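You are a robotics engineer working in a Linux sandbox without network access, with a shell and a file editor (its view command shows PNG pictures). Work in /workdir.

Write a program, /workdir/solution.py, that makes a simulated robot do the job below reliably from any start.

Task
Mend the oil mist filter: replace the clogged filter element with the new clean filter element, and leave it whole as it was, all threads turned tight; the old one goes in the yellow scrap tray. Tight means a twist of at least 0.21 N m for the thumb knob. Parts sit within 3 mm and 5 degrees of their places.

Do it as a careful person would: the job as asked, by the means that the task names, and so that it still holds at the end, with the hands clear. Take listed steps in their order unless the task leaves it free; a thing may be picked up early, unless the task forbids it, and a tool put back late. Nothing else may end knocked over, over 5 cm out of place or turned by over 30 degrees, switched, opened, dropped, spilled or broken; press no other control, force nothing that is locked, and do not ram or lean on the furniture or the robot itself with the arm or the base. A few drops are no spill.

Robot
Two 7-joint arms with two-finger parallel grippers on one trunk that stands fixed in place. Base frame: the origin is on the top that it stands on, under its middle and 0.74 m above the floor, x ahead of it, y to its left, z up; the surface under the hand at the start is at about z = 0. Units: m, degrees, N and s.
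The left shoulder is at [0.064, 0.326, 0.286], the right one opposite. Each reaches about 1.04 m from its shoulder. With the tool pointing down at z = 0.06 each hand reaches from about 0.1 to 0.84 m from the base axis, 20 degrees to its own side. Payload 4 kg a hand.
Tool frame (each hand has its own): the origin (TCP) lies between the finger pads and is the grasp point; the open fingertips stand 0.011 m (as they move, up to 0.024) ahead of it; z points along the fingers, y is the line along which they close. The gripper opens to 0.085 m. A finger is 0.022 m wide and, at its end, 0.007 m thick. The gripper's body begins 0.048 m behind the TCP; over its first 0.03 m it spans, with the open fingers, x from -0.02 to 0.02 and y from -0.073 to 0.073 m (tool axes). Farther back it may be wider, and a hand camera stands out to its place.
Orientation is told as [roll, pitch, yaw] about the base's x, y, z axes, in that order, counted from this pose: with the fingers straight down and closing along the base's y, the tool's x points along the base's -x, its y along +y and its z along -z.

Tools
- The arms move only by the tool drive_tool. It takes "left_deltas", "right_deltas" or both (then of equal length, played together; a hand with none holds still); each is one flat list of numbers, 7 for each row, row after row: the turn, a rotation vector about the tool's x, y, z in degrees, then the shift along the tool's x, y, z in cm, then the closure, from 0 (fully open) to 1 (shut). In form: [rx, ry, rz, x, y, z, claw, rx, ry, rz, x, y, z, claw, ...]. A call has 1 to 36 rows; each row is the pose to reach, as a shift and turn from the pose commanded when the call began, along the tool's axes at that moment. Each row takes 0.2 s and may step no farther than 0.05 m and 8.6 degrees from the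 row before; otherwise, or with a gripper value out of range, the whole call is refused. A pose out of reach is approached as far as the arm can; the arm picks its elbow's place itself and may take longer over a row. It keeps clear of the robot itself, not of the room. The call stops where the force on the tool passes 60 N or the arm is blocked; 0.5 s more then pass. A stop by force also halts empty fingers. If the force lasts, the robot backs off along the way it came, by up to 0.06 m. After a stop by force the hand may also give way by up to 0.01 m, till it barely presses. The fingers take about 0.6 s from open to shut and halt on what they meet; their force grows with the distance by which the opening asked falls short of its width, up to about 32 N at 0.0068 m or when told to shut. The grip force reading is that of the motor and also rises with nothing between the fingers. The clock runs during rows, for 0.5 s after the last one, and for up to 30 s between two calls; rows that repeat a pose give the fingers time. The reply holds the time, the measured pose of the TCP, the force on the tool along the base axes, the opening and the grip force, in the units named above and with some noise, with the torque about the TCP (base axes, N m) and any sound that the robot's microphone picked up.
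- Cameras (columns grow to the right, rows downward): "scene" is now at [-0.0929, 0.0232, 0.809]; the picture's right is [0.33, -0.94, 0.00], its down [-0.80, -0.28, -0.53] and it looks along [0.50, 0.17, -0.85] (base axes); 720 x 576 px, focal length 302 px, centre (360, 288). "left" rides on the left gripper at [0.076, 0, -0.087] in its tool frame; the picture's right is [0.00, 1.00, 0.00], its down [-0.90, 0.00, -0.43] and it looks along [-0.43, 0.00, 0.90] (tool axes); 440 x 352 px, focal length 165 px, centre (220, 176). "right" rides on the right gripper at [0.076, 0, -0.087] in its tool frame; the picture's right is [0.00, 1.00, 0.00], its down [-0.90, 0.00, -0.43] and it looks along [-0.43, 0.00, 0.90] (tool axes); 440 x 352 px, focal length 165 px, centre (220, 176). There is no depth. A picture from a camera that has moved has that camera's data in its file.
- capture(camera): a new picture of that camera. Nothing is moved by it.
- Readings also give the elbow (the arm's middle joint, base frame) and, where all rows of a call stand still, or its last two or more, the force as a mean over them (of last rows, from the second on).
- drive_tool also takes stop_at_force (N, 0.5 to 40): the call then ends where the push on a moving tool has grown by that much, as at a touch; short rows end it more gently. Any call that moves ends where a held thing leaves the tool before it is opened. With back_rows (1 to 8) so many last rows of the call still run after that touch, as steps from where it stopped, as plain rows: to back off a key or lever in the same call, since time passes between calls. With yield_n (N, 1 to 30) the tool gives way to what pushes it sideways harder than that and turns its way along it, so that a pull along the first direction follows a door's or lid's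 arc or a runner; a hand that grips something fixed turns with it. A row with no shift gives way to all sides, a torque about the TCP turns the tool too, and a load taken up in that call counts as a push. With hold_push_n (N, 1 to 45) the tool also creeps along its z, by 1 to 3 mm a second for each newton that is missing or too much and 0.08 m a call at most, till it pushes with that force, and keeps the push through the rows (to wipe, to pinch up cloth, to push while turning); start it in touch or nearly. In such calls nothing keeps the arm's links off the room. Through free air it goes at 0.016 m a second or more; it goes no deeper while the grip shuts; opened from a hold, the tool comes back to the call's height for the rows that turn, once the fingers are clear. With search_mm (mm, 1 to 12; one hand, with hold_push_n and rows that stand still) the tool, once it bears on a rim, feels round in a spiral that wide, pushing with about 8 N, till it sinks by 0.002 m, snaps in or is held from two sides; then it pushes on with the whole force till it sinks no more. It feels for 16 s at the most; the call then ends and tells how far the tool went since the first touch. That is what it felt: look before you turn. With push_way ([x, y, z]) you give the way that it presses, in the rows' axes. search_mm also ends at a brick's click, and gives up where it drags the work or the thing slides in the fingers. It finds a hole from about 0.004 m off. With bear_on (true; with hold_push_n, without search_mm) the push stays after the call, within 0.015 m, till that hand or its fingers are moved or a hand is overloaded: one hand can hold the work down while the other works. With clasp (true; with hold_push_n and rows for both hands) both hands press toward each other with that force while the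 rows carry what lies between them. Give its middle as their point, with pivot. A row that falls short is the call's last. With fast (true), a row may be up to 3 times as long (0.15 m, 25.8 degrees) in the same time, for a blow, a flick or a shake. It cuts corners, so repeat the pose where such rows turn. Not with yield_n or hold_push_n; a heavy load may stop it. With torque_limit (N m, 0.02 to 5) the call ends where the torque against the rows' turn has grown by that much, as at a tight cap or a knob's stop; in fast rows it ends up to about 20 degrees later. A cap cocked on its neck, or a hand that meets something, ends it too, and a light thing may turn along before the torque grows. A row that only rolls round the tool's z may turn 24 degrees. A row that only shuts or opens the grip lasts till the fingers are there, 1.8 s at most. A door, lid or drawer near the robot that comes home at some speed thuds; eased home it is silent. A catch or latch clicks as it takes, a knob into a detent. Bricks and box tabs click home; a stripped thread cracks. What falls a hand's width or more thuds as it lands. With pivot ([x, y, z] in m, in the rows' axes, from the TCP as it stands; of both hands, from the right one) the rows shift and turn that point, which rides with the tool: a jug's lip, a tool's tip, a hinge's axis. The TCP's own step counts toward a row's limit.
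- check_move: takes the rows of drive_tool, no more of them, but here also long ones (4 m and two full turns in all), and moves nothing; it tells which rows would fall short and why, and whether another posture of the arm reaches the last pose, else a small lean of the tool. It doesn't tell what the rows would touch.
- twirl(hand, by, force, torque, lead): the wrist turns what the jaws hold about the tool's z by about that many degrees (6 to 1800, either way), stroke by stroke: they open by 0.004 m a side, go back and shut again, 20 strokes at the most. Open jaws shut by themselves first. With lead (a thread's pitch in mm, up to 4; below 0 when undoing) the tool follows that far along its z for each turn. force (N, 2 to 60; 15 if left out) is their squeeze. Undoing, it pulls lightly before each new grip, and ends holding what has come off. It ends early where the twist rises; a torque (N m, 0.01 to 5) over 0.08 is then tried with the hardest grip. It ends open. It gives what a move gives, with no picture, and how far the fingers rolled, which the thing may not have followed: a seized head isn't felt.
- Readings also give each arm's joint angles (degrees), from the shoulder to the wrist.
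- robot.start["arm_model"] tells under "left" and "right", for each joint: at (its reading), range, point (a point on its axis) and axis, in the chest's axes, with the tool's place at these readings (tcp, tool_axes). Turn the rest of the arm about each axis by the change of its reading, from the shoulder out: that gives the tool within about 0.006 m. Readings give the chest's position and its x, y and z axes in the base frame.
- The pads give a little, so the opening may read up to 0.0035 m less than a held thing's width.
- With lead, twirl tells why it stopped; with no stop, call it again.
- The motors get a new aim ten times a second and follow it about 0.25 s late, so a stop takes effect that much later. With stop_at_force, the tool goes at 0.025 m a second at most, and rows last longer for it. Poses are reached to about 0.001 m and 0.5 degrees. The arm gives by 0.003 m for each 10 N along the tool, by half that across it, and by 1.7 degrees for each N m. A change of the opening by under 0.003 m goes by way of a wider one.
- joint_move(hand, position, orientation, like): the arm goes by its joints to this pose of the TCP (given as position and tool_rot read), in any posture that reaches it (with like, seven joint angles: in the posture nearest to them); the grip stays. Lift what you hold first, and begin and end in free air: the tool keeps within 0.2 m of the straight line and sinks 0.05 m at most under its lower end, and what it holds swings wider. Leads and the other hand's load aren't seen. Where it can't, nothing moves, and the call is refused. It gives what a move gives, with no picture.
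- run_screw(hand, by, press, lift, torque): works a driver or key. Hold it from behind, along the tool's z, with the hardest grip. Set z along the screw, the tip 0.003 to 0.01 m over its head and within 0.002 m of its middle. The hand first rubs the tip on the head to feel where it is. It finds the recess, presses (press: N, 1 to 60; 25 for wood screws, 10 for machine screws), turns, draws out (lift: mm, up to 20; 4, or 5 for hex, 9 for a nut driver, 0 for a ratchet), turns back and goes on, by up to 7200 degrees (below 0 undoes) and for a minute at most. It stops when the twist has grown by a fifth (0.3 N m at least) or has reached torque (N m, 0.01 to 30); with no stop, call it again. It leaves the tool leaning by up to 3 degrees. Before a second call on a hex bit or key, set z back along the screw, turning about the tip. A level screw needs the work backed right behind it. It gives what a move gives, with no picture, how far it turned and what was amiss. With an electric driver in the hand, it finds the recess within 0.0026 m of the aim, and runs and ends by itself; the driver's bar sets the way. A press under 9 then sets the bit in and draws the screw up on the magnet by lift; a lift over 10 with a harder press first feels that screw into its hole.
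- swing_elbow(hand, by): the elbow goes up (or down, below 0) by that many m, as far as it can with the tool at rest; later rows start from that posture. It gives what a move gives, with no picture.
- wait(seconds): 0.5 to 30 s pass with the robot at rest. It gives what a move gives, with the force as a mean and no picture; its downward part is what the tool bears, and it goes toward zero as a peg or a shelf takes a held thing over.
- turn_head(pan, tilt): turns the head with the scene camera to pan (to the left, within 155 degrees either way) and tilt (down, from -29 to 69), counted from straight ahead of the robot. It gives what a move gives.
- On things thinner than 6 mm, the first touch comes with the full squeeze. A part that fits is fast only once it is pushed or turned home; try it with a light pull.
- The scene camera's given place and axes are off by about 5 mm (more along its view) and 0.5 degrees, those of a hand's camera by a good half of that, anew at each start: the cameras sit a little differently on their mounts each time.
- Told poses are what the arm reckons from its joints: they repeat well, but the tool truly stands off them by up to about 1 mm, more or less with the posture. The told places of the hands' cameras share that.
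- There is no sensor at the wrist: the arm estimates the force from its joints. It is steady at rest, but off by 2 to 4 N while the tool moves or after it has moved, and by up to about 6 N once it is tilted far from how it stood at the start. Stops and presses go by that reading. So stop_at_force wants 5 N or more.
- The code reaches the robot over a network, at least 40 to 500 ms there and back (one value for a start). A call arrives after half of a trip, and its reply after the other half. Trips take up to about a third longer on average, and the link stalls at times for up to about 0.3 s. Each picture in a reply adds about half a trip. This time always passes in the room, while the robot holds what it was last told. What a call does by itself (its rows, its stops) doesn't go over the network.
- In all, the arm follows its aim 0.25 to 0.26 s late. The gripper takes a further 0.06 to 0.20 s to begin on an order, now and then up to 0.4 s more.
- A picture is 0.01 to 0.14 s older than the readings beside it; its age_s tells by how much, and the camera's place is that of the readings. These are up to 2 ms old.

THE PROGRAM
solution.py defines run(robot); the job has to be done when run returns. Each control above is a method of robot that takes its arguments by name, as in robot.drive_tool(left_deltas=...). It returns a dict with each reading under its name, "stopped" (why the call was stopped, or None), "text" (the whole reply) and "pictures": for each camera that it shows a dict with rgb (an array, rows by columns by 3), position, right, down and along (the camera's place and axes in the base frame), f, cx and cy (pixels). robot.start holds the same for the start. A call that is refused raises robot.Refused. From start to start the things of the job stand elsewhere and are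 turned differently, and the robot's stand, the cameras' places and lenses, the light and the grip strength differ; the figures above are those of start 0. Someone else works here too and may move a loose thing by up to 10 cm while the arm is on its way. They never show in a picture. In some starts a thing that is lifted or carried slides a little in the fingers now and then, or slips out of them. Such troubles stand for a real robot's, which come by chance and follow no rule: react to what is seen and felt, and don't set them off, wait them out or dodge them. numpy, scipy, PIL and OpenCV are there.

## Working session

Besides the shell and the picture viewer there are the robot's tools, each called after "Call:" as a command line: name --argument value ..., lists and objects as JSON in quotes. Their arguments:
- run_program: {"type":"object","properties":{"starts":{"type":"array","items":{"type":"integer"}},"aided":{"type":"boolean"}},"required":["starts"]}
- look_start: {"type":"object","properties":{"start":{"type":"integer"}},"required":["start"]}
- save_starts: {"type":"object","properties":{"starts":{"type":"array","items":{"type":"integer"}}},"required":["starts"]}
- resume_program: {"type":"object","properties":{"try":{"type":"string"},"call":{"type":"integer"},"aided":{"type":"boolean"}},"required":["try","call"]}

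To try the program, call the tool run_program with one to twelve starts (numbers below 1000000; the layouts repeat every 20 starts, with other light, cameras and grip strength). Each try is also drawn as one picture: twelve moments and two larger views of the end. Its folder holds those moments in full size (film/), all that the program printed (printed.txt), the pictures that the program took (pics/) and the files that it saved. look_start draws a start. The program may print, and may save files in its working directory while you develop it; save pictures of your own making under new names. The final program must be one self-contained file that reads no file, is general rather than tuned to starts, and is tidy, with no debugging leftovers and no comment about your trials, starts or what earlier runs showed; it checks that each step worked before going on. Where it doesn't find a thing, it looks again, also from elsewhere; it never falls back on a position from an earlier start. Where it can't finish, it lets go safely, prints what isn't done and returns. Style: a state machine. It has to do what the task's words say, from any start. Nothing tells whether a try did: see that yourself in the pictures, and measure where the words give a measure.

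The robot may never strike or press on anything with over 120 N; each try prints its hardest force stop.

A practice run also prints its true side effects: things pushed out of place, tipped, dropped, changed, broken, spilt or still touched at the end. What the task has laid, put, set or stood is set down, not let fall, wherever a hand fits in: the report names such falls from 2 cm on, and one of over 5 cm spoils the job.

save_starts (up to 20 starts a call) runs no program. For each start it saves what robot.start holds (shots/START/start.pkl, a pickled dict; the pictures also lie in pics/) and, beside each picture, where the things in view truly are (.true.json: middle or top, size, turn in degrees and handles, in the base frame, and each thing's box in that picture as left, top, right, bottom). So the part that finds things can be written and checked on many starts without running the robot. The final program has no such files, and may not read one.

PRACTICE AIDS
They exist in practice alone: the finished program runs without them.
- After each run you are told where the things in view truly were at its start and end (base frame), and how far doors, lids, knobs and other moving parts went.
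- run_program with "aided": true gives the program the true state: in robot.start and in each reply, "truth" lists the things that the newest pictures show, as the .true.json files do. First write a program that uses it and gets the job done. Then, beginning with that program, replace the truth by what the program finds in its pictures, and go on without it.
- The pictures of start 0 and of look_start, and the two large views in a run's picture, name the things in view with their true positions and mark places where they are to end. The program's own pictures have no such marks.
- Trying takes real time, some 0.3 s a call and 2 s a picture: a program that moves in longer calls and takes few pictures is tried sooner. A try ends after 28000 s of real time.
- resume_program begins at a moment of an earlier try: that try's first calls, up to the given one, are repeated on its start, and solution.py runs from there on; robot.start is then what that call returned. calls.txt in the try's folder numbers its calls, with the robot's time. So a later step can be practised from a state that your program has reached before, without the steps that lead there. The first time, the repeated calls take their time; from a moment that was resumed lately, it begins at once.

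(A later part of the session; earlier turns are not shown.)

```bash
cd /workdir; cat src/a_see.py
```

```text
"""Replace the element of the oil mist filter.

The filter is a stack of round parts on a threaded rod. They are taken off one by one and set on
the table, the clogged element goes in the scrap tray, and the stack is built up again around the
clean element. Lengths are in metres, angles in degrees, places in the robot's base frame.
"""
from collections import Counter
from enum import Enum, auto

import cv2
import numpy as np
from scipy.optimize import least_squares
from scipy.spatial import ConvexHull, cKDTree
from scipy.spatial.transform import Rotation

# ---------------------------------------------------------------------------------- geometry

UP = np.array([0.0, 0.0, 1.0])
FINGERS_DOWN = np.diag([1.0, -1.0, -1.0])


def ramp(value, zero, one):
    return np.clip((value - zero) / (one - zero), 0, 1)


def unit(vectors):
    return vectors / np.maximum(np.linalg.norm(vectors, axis=-1, keepdims=True), 1e-9)


def bearing(vector):
    return np.degrees(np.arctan2(vector[1], vector[0]))


def apart(a, b):
    """Distance as seen from above."""
    return np.linalg.norm((a - b)[..., :2], axis=-1)


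def at_height(point, z):
    return np.array([point[0], point[1], z])


def turn(axes, angles):
    return Rotation.from_euler(axes, angles, degrees=True).as_matrix()


def from_rotvec(vector):
    return Rotation.from_rotvec(vector, degrees=True).as_matrix()


def to_rotvec(matrix):
    return Rotation.from_matrix(matrix).as_rotvec(degrees=True)


def tipped(axis):
    """The smallest rotation that takes the vertical to this axis."""
    angle = np.degrees(np.arctan2(np.hypot(axis[0], axis[1]), axis[2]))
    return turn("zyz", [-bearing(axis), angle, bearing(axis)])


def pointing(z_axis, x_side):
    """The rotation with this z axis whose x axis is towards that side."""
    y_axis = unit(np.cross(z_axis, x_side))
    return np.c_[np.cross(y_axis, z_axis), y_axis, z_axis]


def on_end(rotation):
    return abs(rotation[2, 2]) > 0.7


def grid(xs, ys, zs):
    return np.stack(np.meshgrid(xs, ys, zs, indexing="ij"), -1).reshape(-1, 3).astype(float)


def span(low, high, step=0.008):
    return np.linspace(low, high, int(np.ceil(abs(high - low) / step - 1e-6)) + 1)


def lathe(*profile):
    """Points on a round body about the z axis, from its (height, diameter) pairs."""
    heights, diameters = np.array(profile).T
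    zs = np.union1d(heights, span(heights[0], heights[-1]))[:, None]
    radii = np.interp(zs, heights, diameters) / 2
    angles = np.linspace(0, 2 * np.pi, 24, endpoint=False)
    rings = np.broadcast_arrays(radii * np.cos(angles), radii * np.sin(angles), zs)
    return np.stack(rings, -1).reshape(-1, 3)


def tube(start, end, diameter):
    length = np.linalg.norm(np.subtract(end, start))
    return lathe((0, diameter), (length, diameter)) @ tipped(np.subtract(end, start)).T + start


# ------------------------------------------------------------------------------------ things

PLATE_TOP = 0.016
FOOT_RADIUS = 0.033
ROD_TOP = 0.145
TRAY_FLOOR = 0.004


class Thing:
    """A convex body of known shape and colour, and where it was last seen."""

    def __init__(self, name, colour, cloud):
        self.name, self.colour, self.cloud = name, colour, cloud
        self.corners = cloud[ConvexHull(cloud).vertices]
        self.centre, self.rotation = None, np.eye(3)

    def points(self):
        return self.cloud @ self.rotation.T + self.centre

    def looks(self, rotation):
        """The colour and the corners of the patch by which it is known in this attitude."""
        return self.colour, self.corners


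class Part(Thing):
    """A round part of the filter; seat is the height of its middle in the whole filter."""

    def __init__(self, name, colour, *profile, ledge=None):
        self.ledge = ledge    # between these radii it has a step on its underside only
        self.height = profile[-1][0] - profile[0][0]
        self.seat = profile[0][0] + self.height / 2
        self.diameter = max(diameter for _, diameter in profile)
        self.handled = False  # it has been lifted
        self.resting = False  # it was last set down, not dropped
        self.strayed = False  # it has had to be looked for, so it may be either way up
        self.upturned = False
        super().__init__(name, colour, lathe(*profile) - self.seat * UP)


class CloggedElement(Part):
    """Its caps have the colour of the table, so it is known by its dark bore or by its pleats."""

    def looks(self, rotation):
        if on_end(rotation):
            return "black", lathe((np.sign(rotation[2, 2]) * self.height / 2, 0.019))
        pleats = lathe((-0.023, 0.038), (0.023, 0.038))
        return self.colour, pleats[(pleats @ rotation[2] > -0.008) & (abs(pleats[:, 2]) > 0.02)]


def make_parts():
    """The clean element, then the filter's parts from the bottom up."""
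    return (
        Part("clean filter element", "pale", (0.046, 0.042), (0.102, 0.042)),
        CloggedElement("clogged filter element", "brown", (0.046, 0.042), (0.102, 0.042)),
        Part("seal disc", "red", (0.102, 0.043), (0.1065, 0.044), (0.111, 0.043)),
        Part("filter housing", "blue", (0.040, 0.058), (0.114, 0.058), (0.116, 0.054),
             ledge=(0.023, 0.0285)),
        Part("charcoal disc", "dark", (0.116, 0.049), (0.131, 0.050), (0.132, 0.049)),
        Part("vent hood", "light", (0.126, 0.044), (0.135, 0.058), (0.137, 0.0545),
             ledge=(0.021, 0.0285)),
        Part("thumb knob", "dark", (0.137, 0.018), (0.1437, 0.031), (0.156, 0.031),
             ledge=(0.0055, 0.0125)),
    )


def make_furniture():
    """The plate of the filter's stand, the scrap tray and the leaflet."""
    plate = grid(span(-0.065, 0.065), span(-0.065, 0.065), [0, PLATE_TOP])
    rim = np.concatenate([grid(span(-0.068, 0.068), [-0.055, 0.055], [0.003, 0.03]),
                          grid([-0.075, 0.075], span(-0.048, 0.048), [0.003, 0.03])])
    sheet = grid([-0.096, -0.092], span(-0.212, 0.212, 0.015), span(0, 0.265, 0.015))
    sheet[:, 0] += 0.58 * sheet[:, 2]
    return (Thing("filter stand", "grey", plate), Thing("scrap tray", "yellow", rim),
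            Thing("leaflet", "grey", sheet))


# ------------------------------------------------------------------------------------ seeing

def disc(width):
    return cv2.getStructuringElement(cv2.MORPH_ELLIPSE, (width, width))


class View:
    """One picture with its camera, a map for each colour, and a mask of what is hidden."""

    def __init__(self, picture, mount, robot):
        self.robot = robot
        self.told_position = np.array(picture["position"], float)
        self.told_axes = np.array([picture[key] for key in ("right", "down", "along")], float)
        self.focal = picture["f"]
        self.middle = np.array([picture["cx"], picture["cy"]]) - 0.5
        self.correct(mount)
        self.rgb = cv2.GaussianBlur(np.asarray(picture["rgb"]).astype(np.float32), (0, 0), 0.7)
        self.log = np.log(self.rgb + 6)
        self.on_wood = self.colour_maps()
        self.hide([])

    def colour_maps(self):
        """Colours are judged against the wooden top, which cancels exposure and colour cast."""
        red, green, blue = self.log.transpose(2, 0, 1)
        features = np.stack([red - green, green - blue, green])
        wood = (abs(features[0] - 0.23) < 0.12) & (abs(features[1] - 0.37) < 0.15) & (green > 3.8)
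        usual = np.median(features[:, wood], axis=1) if wood.any() else [0.23, 0.37, 4.8]
        redder, yellower, lighter = features - np.float32(usual)[:, None, None]
        cooler = -1.35 * redder - 2.2 * yellower
        blueness = ramp(cooler, 1.25, 1.7)
        grey = ramp(cooler, 0.25, 0.6) - blueness
        redness = ramp(redder - 0.3 * yellower, 0.2, 0.4)
        rusty = cv2.GaussianBlur(redder - 0.4 * yellower, (0, 0), 1.5)
        return {
            "grey": grey,
            "pale": grey * ramp(lighter, -1.3, -0.7),
            "light": grey * ramp(lighter, -0.55, -0.25),
            "dark": grey * ramp(lighter, 0.25, -0.1),
            "blue": blueness,
            "red": redness,
            "yellow": ramp(yellower - 1.5 * abs(redder), 0.08, 0.25) * ramp(lighter, -1.4, -1.0),
            "brown": ramp(rusty, 0.015, 0.045) * (1 - cv2.dilate(redness, disc(7))),
            "black": ramp(cooler, 0.8, 0.4) * ramp(lighter, -0.5, -1.0),
        }

    def correct(self, mount):
        """Apply the camera's shift and turn on its mount."""
        self.position = self.told_position + mount[:3] @ self.told_axes
        self.axes = from_rotvec(mount[3:]) @ self.told_axes

    def depth(self, points):
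        return (points - self.position) @ self.axes[2]

    def project(self, points):
        local = (points - self.position) @ self.axes.T
        return self.middle + self.focal * local[..., :2] / np.maximum(local[..., 2:], 0.01)

    def covered(self, clouds):
        """The pixels that these convex bodies cover."""
        mask = np.zeros(self.rgb.shape[:2], np.uint8)
        for cloud in clouds:
            ahead = cloud[self.depth(cloud) > 0.02]
            if len(ahead) > 2:
                cv2.fillConvexPoly(mask, cv2.convexHull(np.int32(np.round(self.project(ahead)))), 1)
        return mask > 0

    def hide(self, clouds, plates=()):
        """Leave out the robot and these bodies; on grey plates, count only what stands out."""
        hidden, plate = self.covered(self.robot + clouds), self.covered(plates)
        self.seen, self.maps = np.float32(~hidden), dict(self.on_wood)
        bare = plate & ~hidden & (self.maps["grey"] > 0.5)
        if bare.any():
            shade = cv2.morphologyEx(self.log[..., 1], cv2.MORPH_OPEN, disc(11))
            shade -= np.median(shade[bare])
            darker, lighter = np.maximum(-4 * shade, 0), ramp(shade, 0.1, 0.35)
            for colour, degree in (("dark", darker), ("pale", lighter), ("light", lighter)):
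                self.maps[colour] = np.where(plate, self.maps["grey"] * degree, self.maps[colour])
        return self


def sample(image, pixels):
    table = pixels.reshape(len(pixels), -1, 2).astype(np.float32)
    values = [cv2.remap(image, table[k:k + 30000], None, cv2.INTER_LINEAR)
              for k in range(0, len(table), 30000)]
    return np.concatenate(values).reshape(pixels.shape[:-1] + image.shape[2:])


def outline(pixels, count, sides):
    """Evenly spaced points round each set of pixels, their normals, and how they are mixed."""
    angles = np.linspace(0, 2 * np.pi, sides, endpoint=False)
    first = np.argmax(np.c_[np.cos(angles), np.sin(angles)] @ pixels.transpose(0, 2, 1), axis=2)
    second = np.roll(first, -1, axis=1)
    each = np.arange(len(pixels))[:, None]
    chords = pixels[each, second] - pixels[each, first]
    lengths = np.linalg.norm(chords, axis=2)
    ends = np.cumsum(lengths, axis=1)
    along = ends[:, -1:] * (np.arange(count) + 0.5) / count
    side = each, np.minimum((ends[:, None, :] < along[:, :, None]).sum(2), sides - 1)
    share = (1 - (ends[side] - along) / np.maximum(lengths[side], 1e-9))[..., None]
    points = pixels[each, first[side]] + share * chords[side]
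    return points, unit(chords[side][..., ::-1] * [1, -1]), (first[side], second[side], share)


def border(view, colour, inner, outer):
    """How clearly a patch of this colour ends between pairs of pixels, and which are in sight."""
    inside, outside = sample(view.maps[colour], inner), sample(view.maps[colour], outer)
    contrast = ramp(np.abs(sample(view.log, inner) - sample(view.log, outer)).max(-1), 0.15, 0.5)
    seen = sample(view.seen, inner) * sample(view.seen, outer)
    return np.clip(inside - outside, 0.6 * np.minimum(inside, 1) * contrast, 1) * seen, seen


def match(views, thing, centres, rotation, slack):
    """Scores from 0 to 1 for the thing's outline being at each of these centres."""
    colour, corners = thing.looks(rotation)
    total = in_view = 0
    for view in views:
        points, normals, _ = outline(view.project(centres[:, None] + corners @ rotation.T), 28, 16)
        margin = np.clip(view.focal * slack / view.depth(centres), 1.8, 12)[:, None, None] * normals
        edge, seen = border(view, colour, points - margin, points + margin)
        filled = sample(view.maps[colour], 0.6 * points + 0.4 * points.mean(1, keepdims=True))
        total += edge.mean(1) * (0.4 + 0.6 * filled.clip(0, 1).mean(1))
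        in_view += seen.mean(1)
    return total / np.maximum(in_view, 0.3 + 0.4 * len(views))


def search(views, thing, centres, rotations, slack, shortlist=1500):
    """The best (score, centre, rotation), trying the centres where the colour stands out most."""
    colour, corners = thing.looks(rotations[0])
    middles = centres + rotations[0] @ corners.mean(0)
    promise = 0
    for view in views:
        depth = max(np.median(view.depth(centres)), 0.1)
        size = max(int(view.focal * np.ptp(corners[:, 0]) / depth), 3)
        patches = view.maps[colour] * view.seen
        near, wide = (cv2.blur(patches, (width, width)) for width in (size, 3 * size))
        promise += sample(near - 0.8 * wide, view.project(middles))
    centres = centres[np.argsort(-promise)[:shortlist]]
    best = (-1.0, None, None)
    for rotation in rotations:
        scores = match(views, thing, centres, rotation, slack)
        if scores.max() > best[0]:
            best = scores.max(), centres[scores.argmax()], rotation
    return best


def edges_near(view, colour, corners, reach):
    """Find a body's true outline within reach pixels; gives the misfit of moved corners."""
    points, normals, mixing = outline(view.project(corners)[None], 120, 64)
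    first, second, share = (item[0] for item in mixing)
    steps = np.arange(-reach, reach + 0.01, 0.25)

    def across(shift):
        return points[0][:, None] + (steps + shift)[:, None] * normals[0][:, None]

    edge, _ = border(view, colour, across(-2), across(2))
    slope = np.linalg.norm(sample(view.rgb, across(0.6)) - sample(view.rgb, across(-0.6)), axis=-1)
    best = np.argmax(edge ** 2 * np.sqrt(slope) * np.exp(-0.5 * (steps / reach) ** 2), axis=1)
    peak = (abs(steps - steps[best, None]) <= 1.5) * slope ** 3 + 1e-9
    targets = points[0] + (peak @ steps / peak.sum(1))[:, None] * normals[0]
    weights = edge[np.arange(len(best)), best] ** 2

    def misfit(moved):
        pixels = view.project(moved)
        drawn = pixels[first] * (1 - share) + pixels[second] * share
        errors = ((drawn - targets) * normals[0]).sum(1)
        return weights * np.sign(errors) * np.sqrt(np.log1p((4 * errors / reach) ** 2))

    return misfit


def fit(model, spreads):
    """The changes, about as large as spreads, that lay a model's outlines on the pictures.

    model(changes) lists (view, colour, corners) for each outline.
    """
    spreads = np.array(spreads, float)
    scaled = np.zeros(len(spreads))
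    for reach in (8, 4, 2.5, 2):
        misfits = [edges_near(*entry, reach) for entry in model(scaled * spreads)]

        def residuals(trial):
            entries = zip(misfits, model(trial * spreads))
            return np.concatenate([misfit(entry[2]) for misfit, entry in entries] + [2 * trial])

        scaled = least_squares(residuals, scaled, max_nfev=12).x
    return scaled * spreads


def refine(views, thing, centre, rotation, rise=0.0, tilt=0.0, spin=0.0):
    """A finer (score, centre, rotation); rise, tilt and spin tell how unsure these are."""
    colour, corners = thing.looks(rotation)

    def pose(changes):
        return centre + changes[:3], from_rotvec(changes[3:]) @ rotation

    def model(changes):
        place, attitude = pose(changes)
        return [(view, colour, corners @ attitude.T + place) for view in views]

    place, attitude = pose(fit(model, [0.01, 0.01, rise, tilt, tilt, spin]))
    return match(views, thing, place[None], attitude, 0.002)[0], place, attitude


def shows_underside(view, part):
    """Whether the far side of the part's upper face brightens outward, as over a ledge."""
    angles = np.radians(bearing(part.centre - view.position) + np.arange(-90, 91, 10))
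    outward = np.c_[np.cos(angles), np.sin(angles), 0 * angles]
    spokes = outward[:, None] * span(*part.ledge, 0.0005)[:, None]
    face = (spokes + part.height / 2 * UP) @ tipped(part.rotation[:, 2]).T + part.centre
    blue = sample(view.log, view.project(face))[..., 2]
    return np.median((blue - np.minimum.accumulate(blue, axis=1)).max(axis=1)) > 0.11
```

```bash
cd /workdir; cat src/b_arm.py
```

```text
# -------------------------------------------------------------------------------------- arms

UPPER_ARM, FOREARM, HAND = 0.4208, 0.3143, 0.3095
WIDE_OPEN = 0.085
CAMERA = np.array([0.076, 0.0, -0.087])
TURN_STEP = 7.0
TOUCH = 5.0
ARRIVED = 0.0025


class Mishap(Exception):
    """A move did not go as meant; the job can go on after a new look."""


class Stuck(Exception):
    """The job cannot be finished."""


def facing(heading):
    """The tool's rotation with the fingers down and the camera on this side."""
    return turn("z", heading) @ FINGERS_DOWN


def in_steps(whole, count):
    return np.linspace(0, whole, int(np.ceil(count)) + 1)[1:]


def finger_reach(opening):
    """How far the fingertips stand ahead of the TCP at this opening."""
    return 0.011 + 0.93 * (np.sqrt(0.05715 ** 2 - (opening / 2 - 0.0049) ** 2) - 0.043)


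def hand_boxes(narrow, wide):
    """Half of a hand that works between two openings, as x, y, z ranges in the tool's axes."""
    tips, inner, outer = finger_reach(narrow), narrow / 2, wide / 2
    return np.array([
        [(-0.011, 0.011), (inner, outer + 0.008), (tips - 0.016, tips)],
        [(-0.012, 0.012), (inner, outer + 0.018), (tips - 0.040, tips - 0.016)],
        [(-0.020, 0.020), (inner, outer + 0.032), (-0.048, tips - 0.040)],
        [(-0.020, 0.020), (0.0, 0.073), (-0.078, -0.048)],
        [(-0.045, 0.045), (0.0, 0.050), (-0.350, -0.078)],
        [(0.045, 0.100), (0.0, 0.035), (-0.190, -0.075)],
    ])


def gaps(boxes, position, rotation, obstacles):
    """The distance from each box of the hand to the nearest obstacle point."""
    near = obstacles[apart(obstacles, position - 0.1 * rotation[:, 2]) < 0.2]
    local = (near - position) @ rotation
    local[:, 1] = abs(local[:, 1])
    outside = np.maximum(np.maximum(boxes[:, None, :, 0] - local, local - boxes[:, None, :, 1]), 0)
    return np.linalg.norm(outside, axis=2).min(axis=1, initial=1.0)


def open_hand_room(position, rotation, obstacles):
    return gaps(hand_boxes(WIDE_OPEN, WIDE_OPEN), position, rotation, obstacles).min()


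def above(points, z):
    return points[points[:, 2] > z]


class Link:
    """The robot, with its newest readings."""

    def __init__(self, robot):
        self.robot, self.readings = robot, dict(robot.start)

    def call(self, control, **arguments):
        try:
            reply = getattr(self.robot, control)(**arguments)
        except self.robot.Refused as refusal:
            raise Mishap(f"{control} was refused: {refusal}") from refusal
        self.readings.update(reply)
        return reply


class Arm:
    """One arm with its gripper and camera."""

    def __init__(self, link, side, rest_azimuth):
        self.link, self.side = link, side
        self.mirror = 1 if side == "right" else -1
        foot = link.readings["arm_model"][side]["point"][0]
        self.shoulder = at_height(foot, 0) + link.readings["chest position"]
        self.rest = self.station(rest_azimuth, 0.32, 0.25), facing(rest_azimuth)
        self.mount, self.calibrated = np.zeros(6), False
        self.opening = WIDE_OPEN

    def reading(self, name):
        return np.array(self.link.readings[f"{self.side}_{name}"], float)

    @property
    def position(self):
        return self.reading("position")

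    @property
    def rotation(self):
        return turn("xyz", self.reading("tool_rot")) @ turn("z", 180) @ FINGERS_DOWN

    def azimuth(self, point):
        return bearing(point - self.shoulder)

    def station(self, azimuth, radius, z):
        return at_height(self.shoulder + turn("z", azimuth) @ [radius, 0, 0], z)

    def polar(self, position, rotation):
        """A pose as azimuth, radius and height about the shoulder, then twist and lean."""
        azimuth, radius = self.azimuth(position), apart(position, self.shoulder)
        local = turn("z", -azimuth) @ rotation
        lean = tipped(-local[:, 2])
        twist = bearing(lean.T @ local[:, 0])
        return np.array([azimuth, radius, position[2], twist, *to_rotvec(lean)])

    def from_polar(self, azimuth, radius, z, twist, *lean):
        rotation = turn("z", azimuth) @ from_rotvec(lean) @ facing(twist)
        return self.station(azimuth, radius, z), rotation

    def twist(self, position, rotation):
        """How far the hand's camera side is turned from pointing away from the shoulder."""
        return self.polar(position, rotation)[3]

    def posture(self, position, rotation):
        """The joint angles for a pose with the elbow up, or None if it is out of reach."""
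        wrist = position - HAND * rotation[:, 2] - self.shoulder
        stretch = np.linalg.norm(wrist)
        if not 0.25 < stretch < 0.728:
            return None
        at_elbow = (UPPER_ARM ** 2 + FOREARM ** 2 - stretch ** 2) / (2 * UPPER_ARM * FOREARM)
        at_shoulder = (UPPER_ARM ** 2 + stretch ** 2 - FOREARM ** 2) / (2 * UPPER_ARM * stretch)
        bend = 180 - np.degrees(np.arccos(at_elbow))
        pitch = np.degrees(np.arccos(wrist[2] / stretch) - np.arccos(at_shoulder))
        hand = turn("yz", [pitch + bend, bearing(wrist)]).T @ rotation @ turn("z", 180)
        swivel, flex = bearing(hand[:, 2]), np.degrees(np.arccos(np.clip(hand[2, 2], -1, 1)))
        roll = bearing(turn("yz", [flex, swivel]).T @ hand[:, 0])
        if flex > 114 or max(abs(swivel), abs(roll), abs(bearing(wrist))) > 165:
            return None
        angles = np.array([bearing(wrist), pitch, 0, bend, -swivel, flex, -roll])
        angles[::2] *= self.mirror
        return angles

    def column(self):
        socket = grid([-0.051], span(-0.03, 0.03), span(0.01, 0.08))
        body = lathe((0, 0.1), (0.16, 0.1), (0.26, 0.13), (0.34, 0.12))
        return np.concatenate([body, socket]) + at_height(self.shoulder, 0)

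    def resting_room(self):
        """Points round the room that the arm takes up while it rests."""
        hand, elbow = self.rest[0], self.shoulder + UPPER_ARM * UP
        return [tube(self.shoulder, elbow, 0.14), tube(elbow, hand + HAND * UP, 0.14),
                tube(hand - 0.04 * UP, hand + HAND * UP, 0.2)]

    def links(self):
        elbow, wrist = self.reading("elbow"), self.position - HAND * self.rotation[:, 2]
        return [tube(self.shoulder, elbow, 0.12), tube(elbow, wrist, 0.11)]

    def hand(self):
        """The corners of the hand's boxes, with a margin, from the fingertips back."""
        width = float(self.reading("grip_width"))
        return [(grid(*box) * [1, side, 1]) @ self.rotation.T + self.position
                for box in hand_boxes(width, width) + [-0.003, 0.003] for side in (1, -1)]

    def drive(self, steps, **options):
        """Play rows of turn and shift in the tool's axes; gives why it stopped, if it did."""
        closure = np.clip(1 - self.opening / WIDE_OPEN, 0, 1)
        rows = np.concatenate([[*step[:3], *100 * step[3:], closure] for step in steps])
        reply = self.link.call("drive_tool", **{f"{self.side}_deltas": rows.tolist()}, **options)
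        if "left the tool" in (reply["stopped"] or ""):
            raise Mishap("a part left the fingers")
        return reply["stopped"]

    def step_to(self, position, rotation):
        shift = (position - self.position) @ self.rotation
        return np.r_[to_rotvec(self.rotation.T @ rotation), shift]

    def move(self, position, rotation=None, step=0.01, guard=None, within=ARRIVED):
        """Go straight to a pose. With a guard force, stop at a touch and tell if there was one."""
        rotation = self.rotation if rotation is None else rotation
        options = {} if guard is None else {"stop_at_force": guard}
        for _ in range(2):
            whole = self.step_to(position, rotation)
            count = max(np.linalg.norm(whole[:3]) / TURN_STEP, np.linalg.norm(whole[3:]) / step)
            stopped = self.drive(in_steps(whole, np.clip(count, 1, 36)), **options)
            if stopped and guard is not None:
                return True
            if stopped:
                raise Mishap(f"the {self.side} arm was stopped: {stopped}")
            if np.linalg.norm(position - self.position) < within:
                return False
        raise Mishap(f"the {self.side} arm fell short of its aim")

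    def route(self, position, rotation, radius):
        """Close poses that lead there on an arc round the shoulder, no wider than this radius."""
        ends = [self.polar(self.position, self.rotation), self.polar(position, rotation)]
        stops = np.repeat(ends, 2, axis=0)
        stops[1:3, 1] = np.minimum(stops[1:3, 1], radius)
        poses = []
        for here, there in zip(stops, stops[1:]):
            change = there - here
            length = np.linalg.norm([np.radians(change[0]) * max(here[1], there[1]), *change[1:3]])
            angle = np.linalg.norm([abs(change[0]) + abs(change[3]), *change[4:]])
            count = max(length / 0.03, angle / TURN_STEP)
            poses += [self.from_polar(*here + step) for step in in_steps(change, count)]
        return poses

    def follow(self, poses):
        """Go through close poses, a few at a time, keeping the elbow up; tells if it got there."""
        self.raise_elbow()
        for first in range(0, len(poses), 12):
            stretch = poses[first:first + 12]
            stopped = self.drive([self.step_to(*pose) for pose in stretch])
            if stopped:
                raise Mishap(f"the {self.side} arm was stopped: {stopped}")
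            self.raise_elbow()
            if np.linalg.norm(stretch[-1][0] - self.position) > 0.015:
                return False
        if poses and np.linalg.norm(poses[-1][0] - self.position) > ARRIVED:
            self.move(*poses[-1])
        return True

    def raise_elbow(self, swivel=35):
        if abs(self.reading("joint angles")[2]) > swivel:
            self.link.call("swing_elbow", hand=self.side, by=0.3)

    def roll(self, angle, advance=0.0, **options):
        """Roll about the tool's z, going so far along it; more slowly with the fingers shut."""
        count = max(2, abs(angle) / (20 if self.opening else 12))
        return self.drive(in_steps(np.r_[angle * UP, advance * UP], count), **options)

    def grip(self, opening):
        self.opening = min(opening, WIDE_OPEN)
        self.drive([np.zeros(6)])

    def swing(self, position, rotation):
        """Go to a pose by the joints, ending with the elbow up."""
        posture = self.posture(position, rotation)
        if posture is None:
            raise Mishap(f"a pose is out of the {self.side} arm's reach")
        told = rotation @ FINGERS_DOWN @ turn("z", 180)
        yaw = bearing(told[:, 0])
        unturned = turn("z", -yaw) @ told
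        roll, pitch = bearing(unturned[1, 1:] * [1, -1]), bearing(unturned[::2, 0] * [1, -1])
        reply = self.link.call("joint_move", hand=self.side, position=position.tolist(),
                               orientation=[float(roll), float(pitch), float(yaw)],
                               like=posture.tolist())
        if reply["stopped"]:
            raise Mishap(f"the {self.side} arm was stopped: {reply['stopped']}")
```

```bash
cd /workdir; sed -n 1,480p src/c_job.py
```

```text
# ------------------------------------------------------------------------------------- bench

CLEAR_HEIGHT = 0.168
FAINT_SCORE, FAIR_SCORE, GOOD_SCORE, PLAIN_SCORE = 0.22, 0.3, 0.42, 0.6
PERCH_DOUBT = 0.15  # a part seen on top of another may be no more than that one's outline


def is_upright(part):
    return part.rotation[2, 2] > 0.995


def is_level(rotation):
    """Whether a part in this attitude stands or lies square on a level top."""
    return not 0.001 < abs(rotation[2, 2]) < 0.9999


def is_perched(thing):
    return thing.points()[:, 2].min() > PLATE_TOP + 0.008


def half_height(part, rotation, way=UP):
    """How far a part reaches from its middle, upward or another way."""
    along = np.minimum(abs(way @ rotation[:, 2]), 1)
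    return (part.height * along + part.diameter * np.sqrt(1 - along ** 2)) / 2


def in_sight(view):
    """The middle and the radius of the stretch of bench that a camera shows well."""
    return view.position, 1.1 * view.position[2]


class Bench:
    """What is known of the things on the table, kept up to date from pictures."""

    def __init__(self, link, arms):
        self.link, self.arms = link, arms
        self.parts = make_parts()
        self.stand, self.tray, self.leaflet = make_furniture()
        self.stack = list(self.parts[1:])
        self.head_post = [lathe((0, 0.12), (0.04, 0.12)), tube([0, 0, 0.1], [-0.15, 0, 0.75], 0.07),
                          grid(span(-0.06, 0.07), [-0.035, 0, 0.035], span(0, 0.17, 0.02))]
        self.corners = np.array([[-0.3, -0.7], [0.9, 1.1]])  # near right and far left
        self.clutter = None

    def around(self, centre, radius, step, heights):
        """A grid of places over the table, within a square about this centre."""
        limits = self.corners + [[0.012], [-0.012]]
        xs, ys = np.clip([centre[:2] - radius, centre[:2] + radius], *limits).T
        return grid(span(*xs, step), span(*ys, step), heights)

    def known(self, things, but=None):
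        return [thing for thing in things if thing is not but and thing.centre is not None]

    def loose_parts(self):
        return [part for part in self.known(self.parts) if part not in self.stack]

    def stand_middle(self):
        """The stand's foot ring and rod."""
        if self.stand.centre is None:
            return []
        return [lathe((PLATE_TOP, 0.07), (0.044, 0.07)) + self.stand.centre,
                lathe((0.044, 0.007), (ROD_TOP, 0.007)) + self.stand.centre]

    def obstacles(self, arm, but):
        """Points on everything that this arm's hand has to keep off."""
        other, = (each for each in self.arms if each is not arm)
        things = self.known([*self.parts, self.stand, self.tray, self.leaflet], but)
        xs, ys, zs = (span(*ends, 0.02) for ends in (*self.corners.T, (0, 0.6)))
        walls = [grid(xs, ys[:1], zs), grid(xs[-1:], ys, zs)]
        robot = self.head_post + [arm.column(), other.column()] + other.resting_room()
        clouds = [thing.points() for thing in things] + self.stand_middle()
        return np.concatenate(clouds + walls + robot)

    def capture(self, arm=None):
        """A new view from a hand's camera or, with no arm, from the head's."""
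        camera = arm.side if arm else "scene"
        picture = self.link.call("capture", camera=camera)["pictures"][camera]
        robot = list(self.head_post)
        for each in self.arms:
            robot.append(each.column())
            robot += each.hand()[:8] if each is arm else each.links() + each.hand()
        return View(picture, arm.mount if arm else np.zeros(6), robot)

    def masked(self, views, thing, perched=False):
        """The views without the robot and, unless the thing sits on them, the other things."""
        clouds, plates = [], []
        if not perched:
            others = self.known([*self.parts, self.leaflet], thing)
            clouds = [other.points() for other in others] + self.stand_middle()
        if not perched and isinstance(thing, Part):
            side = grid([-0.069, 0.069], [0.061, 0.069], [0, PLATE_TOP]) @ self.stand.rotation.T
            clouds += [side @ turn("z", yaw) + self.stand.centre for yaw in range(0, 360, 90)]
            plates = [self.stand.points()]
        return [view.hide(clouds, plates) for view in views]

    def note(self, thing, centre, rotation):
        thing.centre, thing.rotation = centre, rotation
        if thing is self.stand:
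            for part in self.stack:
                part.centre, part.rotation = at_height(centre, part.seat), np.eye(3)

    def likeness(self, view, thing, slack=0.003):
        """The score for a thing being just where it is thought to be."""
        views = self.masked([view], thing, is_perched(thing))
        return match(views, thing, thing.centre[None], thing.rotation, slack)[0]

    def find_flat(self, view, thing, middle, radius):
        """The (score, centre, rotation) of the stand, the tray or the leaflet."""
        yaws = {self.stand: (0, 90, 9), self.tray: (0, 180, 9), self.leaflet: (-32, 33, 4)}
        rotations = [turn("z", yaw) for yaw in range(*yaws[thing])]
        views, centres = self.masked([view], thing), self.around(middle, radius, 0.01, [0])
        rough, centre, rotation = search(views, thing, centres, rotations, 0.01, shortlist=None)
        fine, centre, rotation = refine(views, thing, centre, rotation, spin=8)
        return rough if thing is self.leaflet else fine, centre, rotation

    def find_again(self, view, thing, radius):
        """The (score, centre, rotation) of a thing that may have been slid along the table."""
        if not isinstance(thing, Part):
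            return self.find_flat(view, thing, thing.centre, radius)
        views = self.masked([view], thing, is_perched(thing))
        centres = self.around(thing.centre, radius, 0.004, [thing.centre[2]])
        _, centre, rotation = search(views, thing, centres, [thing.rotation], 0.004)
        return refine(views, thing, centre, rotation)

    def find_anyhow(self, views, part, middle, radius, ruled_out=()):
        """The (score, centre, rotation) of a part that may stand, lean, lie or sit on something."""
        attitudes = [turn("yz", [tilt, yaw]) for tilt, yaws in (
            (0, [0]), (22, range(0, 360, 60)), (60, range(0, 360, 30)), (90, range(0, 180, 15)))
            for yaw in yaws]

        def rough(centres, rotation, perched):
            for place in ruled_out:
                centres = centres[apart(centres, place) > 0.03]
            if not len(centres):
                return []
            score, centre, _ = search(views, part, centres, [rotation], 0.004)
            return [(score - PERCH_DOUBT * perched, centre, rotation, perched)]

        def fine(centre, rotation, perched):
            score, *pose = refine(self.masked(views, part, perched), part, centre, rotation,
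                                  rise=0.005, tilt=0 if is_level(rotation) else 12, spin=12)
            return score - PERCH_DOUBT * perched, *pose

        def merit(find):
            score, _, rotation = find[:3]
            on_its_face = on_end(rotation) and part.height < part.diameter
            return score + 0.08 * is_level(rotation) + 0.12 * on_its_face

        finds = []
        self.masked(views, part)
        feet = self.around(middle, radius, 0.005, span(0, PLATE_TOP))
        feet = feet[self.can_bear(feet)]
        for attitude in attitudes if len(views) > 1 else filter(is_level, attitudes):
            free = feet[apart(self.off_foot(part, feet, attitude), feet) < 0.003]
            finds += rough(free + half_height(part, attitude) * UP, attitude, False)
        if part.handled:
            self.masked(views, part, perched=True)
            for attitude in attitudes[:7]:
                finds += rough(self.perches(part), attitude, True)
        return max((fine(*find[1:]) for find in sorted(finds, key=merit)[-5:]), key=merit)

    def can_bear(self, feet):
        """Where a part's lowest point may be: on the plate, the table or something flat apart."""
        past, z = self.past_plate(feet), feet[:, 2]
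        return (past < 0) & (z == PLATE_TOP) | (past > -0.005) & (z == 0) | (past > 0.04)

    def perches(self, part):
        """Places for a part's middle on the filter and on the loose parts."""
        lowest = max([part.seat] + [other.seat + part.height / 2 for other in self.stack
                                    if self.parts.index(other) > self.parts.index(part)])
        heights = span(lowest, max(lowest, ROD_TOP + part.height / 2), 0.005)
        return np.concatenate([self.around(self.stand.centre, 0.025, 0.005, heights)] + [
            self.around(other.centre, 0.02, 0.005, [other.points()[:, 2].max() + part.height / 2])
            for other in self.loose_parts() if other.colour != part.colour])

    def refresh(self, view, but=None):
        """Follow the things that are plainly no longer where they were; tells if there were any."""
        moved = False
        for thing in self.known([self.stand, self.tray, *self.loose_parts()], but):
            still_there = self.likeness(view, thing, 0.012) > 0.5
            if still_there or sample(view.seen, view.project(thing.points())).mean() < 0.6:
                continue
            score, centre, rotation = self.find_again(view, thing, 0.12)
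            if score > PLAIN_SCORE and apart(centre, thing.centre) > 0.03 * view.depth(centre):
                self.note(thing, centre, rotation)
                moved = True
        return moved

    def sight_stand(self, view):
        """Measure the stand from close above; tells how far it has moved."""
        score, centre, rotation = self.find_again(view, self.stand, 0.12)
        if score < GOOD_SCORE:
            raise Mishap("the filter stand is not under the hand")
        shift = apart(centre, self.stand.centre)
        if shift > 0.0008:
            self.note(self.stand, centre, rotation)
        return shift

    def map_table(self, view):
        """Find the table's corners, and note where it is not seen to be bare wood."""
        relief = cv2.morphologyEx(view.log[..., 1], cv2.MORPH_GRADIENT, np.ones((3, 3), np.uint8))
        coloured = sum(view.maps[colour] for colour in ("grey", "blue", "red", "yellow"))
        xs, ys = (span(*ends, 0.003) for ends in self.corners.T)
        places = grid(xs, ys, [0]).reshape(len(xs), len(ys), 3)
        bare = sample(np.float32((coloured < 0.5) & (relief < 0.22)), view.project(places)) > 0.5
        broad = cv2.morphologyEx(np.uint8(bare), cv2.MORPH_OPEN, np.ones((31, 31), np.uint8)) > 0
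        if broad.any():
            self.corners = np.percentile(places[broad, :2], [0.5, 99.5], axis=0)
        on_table = np.all(places[..., :2] == np.clip(places[..., :2], *self.corners), axis=2)
        self.clutter = places[on_table & ~bare]

    def free_spots(self, part, worker):
        """Places on the table for a part: roomy ones near the filter come first."""
        spots = self.around(worker.shoulder, 0.64, 0.01, [0])
        reach = apart(spots, worker.shoulder)
        inside = (self.arms[0].shoulder[1] < spots[:, 1]) & (spots[:, 1] < self.corners[1, 1] - 0.1)
        spots = spots[(0.29 < reach) & (reach < 0.64) & (spots[:, 0] > 0.13) & inside]
        obstacles = self.obstacles(worker, part)
        low = np.concatenate([self.clutter, obstacles[obstacles[:, 2] < 0.1]])
        tall = obstacles[(0.1 <= obstacles[:, 2]) & (obstacles[:, 2] < 0.2)]
        room = np.minimum(cKDTree(low[:, :2]).query(spots[:, :2])[0] - part.diameter / 2,
                          cKDTree(tall[:, :2]).query(spots[:, :2])[0] - 0.08)
        order = np.argsort(apart(spots, self.stand.centre) - 15 * np.minimum(room, 0.05))
        return spots[order[room[order] > 0.012]]

    def tray_spots(self, arm):
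        """Places on the tray's floor that this arm reaches, from the middle outward."""
        spots = grid(span(-0.04, 0.04, 0.02), [-0.018, 0, 0.018], [TRAY_FLOOR])
        spots = spots[np.argsort(apart(spots, UP))] @ self.tray.rotation.T + self.tray.centre
        return [spot for spot in spots if 0.245 < apart(spot, arm.shoulder) < 0.68]

    def past_plate(self, points):
        """How far these points are outside the edge of the stand's plate."""
        local = (points - self.stand.centre) @ self.stand.rotation
        return abs(local[..., :2]).max(axis=-1) - self.stand.corners[:, 0].max()

    def off_foot(self, part, centres, rotation):
        """The nearest centres at which a level part does not cut into the stand's foot ring."""
        outward = unit((centres - self.stand.centre) * [1, 1, 0])
        least = FOOT_RADIUS + half_height(part, rotation, outward)
        overlap = np.maximum(least - apart(centres, self.stand.centre), 0) * is_level(rotation)
        return centres + overlap[..., None] * outward

    def settle(self, part):
        """Bring a level part's measured place onto the top on which it rests."""
        if is_level(part.rotation) and not is_perched(part):
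            feet = grid(*part.centre[:2], [0, PLATE_TOP])
            tops = np.array([TRAY_FLOOR] if self.in_tray(part) else feet[self.can_bear(feet), 2])
            heights = tops + half_height(part, part.rotation)
            height = heights[np.argmin(abs(heights - part.centre[2]))]
            part.centre = at_height(self.off_foot(part, part.centre, part.rotation), height)

    def over_stand(self, part):
        return apart(part.centre, self.stand.centre) < 0.03 and part.centre[2] > 0.05

    def in_tray(self, part):
        local = (part.centre - self.tray.centre) @ self.tray.rotation
        return np.all(abs(local) < [0.058, 0.04, 0.04])

    def out_of_the_way(self, part):
        others = self.known([*self.parts, self.tray], part)
        return (apart(part.centre, self.stand.centre) > 0.1
                and all(apart(part.centre, other.centre) > 0.065 for other in others))


# --------------------------------------------------------------------------------------- job

THREAD_PITCH = 0.001
THREAD_START = 0.143
TIGHT_TORQUE = 0.45  # well over the 0.21 N m asked for, as the torque is only estimated
GRIP_SLACK = 0.018
VISITS_PER_STEP = 16
VIEW_SHIFTS = (0, 0), (-0.09, 0.07), (-0.09, -0.07), (0, -0.08), (0, 0.08), (-0.15, 0), (0.07, 0)
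FIRST_LOOKS = 3  # views that are to be had with both arms at rest
LOOKOUTS = {     # further places to look from, as azimuth and radius about the shoulder
    "right": ((45, 0.35), (65, 0.45), (65, 0.62), (45, 0.52), (10, 0.55), (10, 0.25)),
    "left": ((-55, 0.3), (-10, 0.26), (40, 0.26), (80, 0.26), (40, 0.5)),
}


class Goal(Enum):
    TABLE = "stand the {} on the table"
    TRAY = "put the {} in the scrap tray"
    ROD = "fit the {} on the filter"


class State(Enum):
    SURVEY = auto()
    CALIBRATE = auto()
    NEXT_STEP = auto()
    APPROACH = auto()
    SEARCH = auto()
    STUDY = auto()
    GRASP = auto()
    UNSCREW = auto()
    LIFT = auto()
    TURN_UP = auto()
    SET_DOWN = auto()
    MOUNT = auto()
    TIGHTEN = auto()
    CHECK_SEAT = auto()
    RECOVER = auto()
    GIVE_UP = auto()
    FINISH = auto()
    DONE = auto()


class Job:
    """The state machine: each state is the method of its name and gives the next state."""

    def __init__(self, robot):
        self.link = Link(robot)
        self.arms = Arm(self.link, "right", 16), Arm(self.link, "left", 59)
        self.bench = Bench(self.link, self.arms)
        self.clean, self.clogged, *covers = self.bench.parts
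        self.knob = covers[-1]
        take_down = [(part, Goal.TABLE) for part in (self.clean, *reversed(covers))]
        build_up = [(part, Goal.ROD) for part in (self.clean, *covers)]
        scrap = [(self.clogged, Goal.TRAY)]
        self.steps = take_down + scrap + build_up + scrap  # the last one is a check
        self.worker = self.arm = self.arms[0]  # the arm for the filter, and the one now at work
        self.hold = None                       # the held part's pose in the tool's axes
        self.begin_step()

    def begin_step(self):
        self.part, self.goal = self.steps[0]
        self.aim = None                        # the pose in which the part is to be grasped
        self.width = self.part.diameter        # how wide the part is between the fingers
        self.least_score = GOOD_SCORE          # what a find of the part has to reach
        self.ruled_out, self.misses = [], []   # where it was not seen, and where it was not felt
        self.faint_finds, self.failed_grasps, self.failed_spots = [], [], []
        self.visits = Counter()

    def run(self):
        state = State.SURVEY
        while state is not State.DONE:
            name = state.name.lower()
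            self.visits[state] += 1
            try:
                if self.visits[state] > VISITS_PER_STEP:
                    raise Stuck("this was tried too often")
                state = getattr(self, name)()
            except Mishap as mishap:
                print(f"In {name}: {mishap}")
                if state not in (State.SURVEY, State.FINISH):
                    state = State.RECOVER
            except Stuck as reason:
                print(f"In {name}: {reason}")
                state = State.GIVE_UP

    # ------------------------------------------------------------------------------ states

    def survey(self):
        """Clear the view and find the table, the leaflet, the filter and the tray."""
        for arm in self.arms:
            arm.move(arm.station(arm.azimuth(arm.position), 0.28, 0.26), step=0.03)
            arm.swing(*arm.rest)
        bench = self.bench
        for count, view in enumerate(self.lookouts(), 1):
            if bench.clutter is None:
                bench.map_table(view)
            for thing in (bench.leaflet, bench.stand, bench.tray):
                if thing.centre is None:
                    score, centre, rotation = bench.find_flat(view, thing, *in_sight(view))
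                    if score > GOOD_SCORE:
                        bench.note(thing, centre, rotation)
            wanted = [bench.stand, bench.tray] + [bench.leaflet] * (count < FIRST_LOOKS)
            if bench.known(wanted) == wanted:
                return State.CALIBRATE
        raise Stuck("the filter or the scrap tray was not found")

    def calibrate(self):
        """Look at the filter from several sides, for its axis and the camera's true mount."""
        bench, stand = self.bench, self.bench.stand
        arm = self.worker = self.choose_worker()
        self.travel(arm, *self.over_rod(0.2))
        views = [bench.capture(arm)]
        if bench.sight_stand(views[0]) > 0.03:
            return State.CALIBRATE
        arm.move(*self.over_rod(0.182), step=0.02)
        low, high = self.sweep()
        for angle in (0, high, low - high):
            arm.roll(-angle)
            views.append(bench.capture(arm))
        things = [stand] + [part for part in bench.stack if part is self.knob]

        def model(changes):
            outlines = []
            for view in views:
                view.correct(changes[3:])
                for thing in things:
                    turned = thing.corners @ (turn("z", changes[2]) @ thing.rotation).T
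                    outlines.append((view, thing.colour, turned + thing.centre + [*changes[:2], 0]))
            return outlines

        bench.masked(views, stand, perched=True)
        changes = fit(model, [0.01, 0.01, 5] + [0.003] * 3 + [0.3] * 3)
        model(changes)
        bench.note(stand, stand.centre + [*changes[:2], 0], turn("z", changes[2]) @ stand.rotation)
        if min(bench.likeness(view, stand) for view in views) < GOOD_SCORE:
            return State.CALIBRATE
        arm.mount, arm.calibrated = changes[3:], True
        return State.SEARCH if self.part.centre is None else State.APPROACH

    def next_step(self):
        self.steps.pop(0)
        if not self.steps:
            return State.FINISH
        self.begin_step()
        return State.APPROACH

    def approach(self):
        """Come down over the part in two stages, making sure at each that it is still there."""
        bench, part = self.bench, self.part
        self.worker = self.choose_worker()
        if not self.worker.calibrated:
            return State.CALIBRATE
        plan = self.plan_grasp()
        if plan is None:
            self.misses.append(part.centre)
            return State.NEXT_STEP if self.is_scrapped() else State.STUDY
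        arm, position, rotation, self.width = plan
        self.aim = position, rotation
        reach = position - part.centre
        self.travel(arm, position, rotation)
        for close in (False, True):
            if close and arm.move(part.centre + reach + 0.045 * UP, rotation, step=0.015,
                                  guard=10 if part.strayed else None):
                raise Mishap(f"the hand met something over the {part.name}")
            view = bench.capture(arm)
            if not close and bench.refresh(view, but=part):
                return State.APPROACH
            if part in bench.stack:
                if bench.sight_stand(view) > 0.01:
                    return State.APPROACH
                break
            if is_level(part.rotation) and not is_perched(part):
                score, centre, _ = bench.find_again(view, part, 0.12)
                if score < FAIR_SCORE and self.visits[State.STUDY] < 2:
                    return State.STUDY
                if score > FAIR_SCORE:
                    shift, part.centre = apart(centre, part.centre), centre
                    if shift > 0.012:
                        return State.STUDY
            if close and part.strayed and part.ledge:
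                part.upturned = on_end(part.rotation) and shows_underside(view, part)
            if self.goal_is_met(handy=arm is self.worker and rotation[2, 2] < -0.995):
                return State.NEXT_STEP
        self.aim = part.centre + reach, rotation
        return State.UNSCREW if part is self.knob and self.is_centred() else State.GRASP

    def search(self):
        """Look for the part from one place after another; at last, take up the best faint find."""
        bench, part = self.bench, self.part
        finds, ruled_out = [], self.ruled_out + self.phantoms()
        for view in self.lookouts() if len(self.ruled_out) < 5 else ():
            bench.refresh(view, but=part)
            finds.append(bench.find_anyhow([view], part, *in_sight(view), ruled_out))
            score, centre, rotation = max(finds, key=lambda find: find[0])
            if score > (PLAIN_SCORE if len(finds) < FIRST_LOOKS else GOOD_SCORE):
                bench.note(part, centre, rotation)
                return State.STUDY
        if self.least_score == FAINT_SCORE or not self.faint_finds + finds:
            raise Stuck(f"the {part.name} was not found")
        bench.note(part, *max(self.faint_finds + finds, key=lambda find: find[0])[1:])
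        self.least_score, self.ruled_out, self.misses = FAINT_SCORE, [], []
        return State.STUDY

    def study(self):
        """Tell from three close views just where the part is and how it lies."""
        bench, part, middle = self.bench, self.part, self.part.centre
        self.ruled_out.append(middle)
        arm, stations = self.viewpoints(middle)
        views = []
        for position, rotation in stations:
            self.travel(arm, position, rotation)
            views.append(bench.capture(arm))
        if not views:
```

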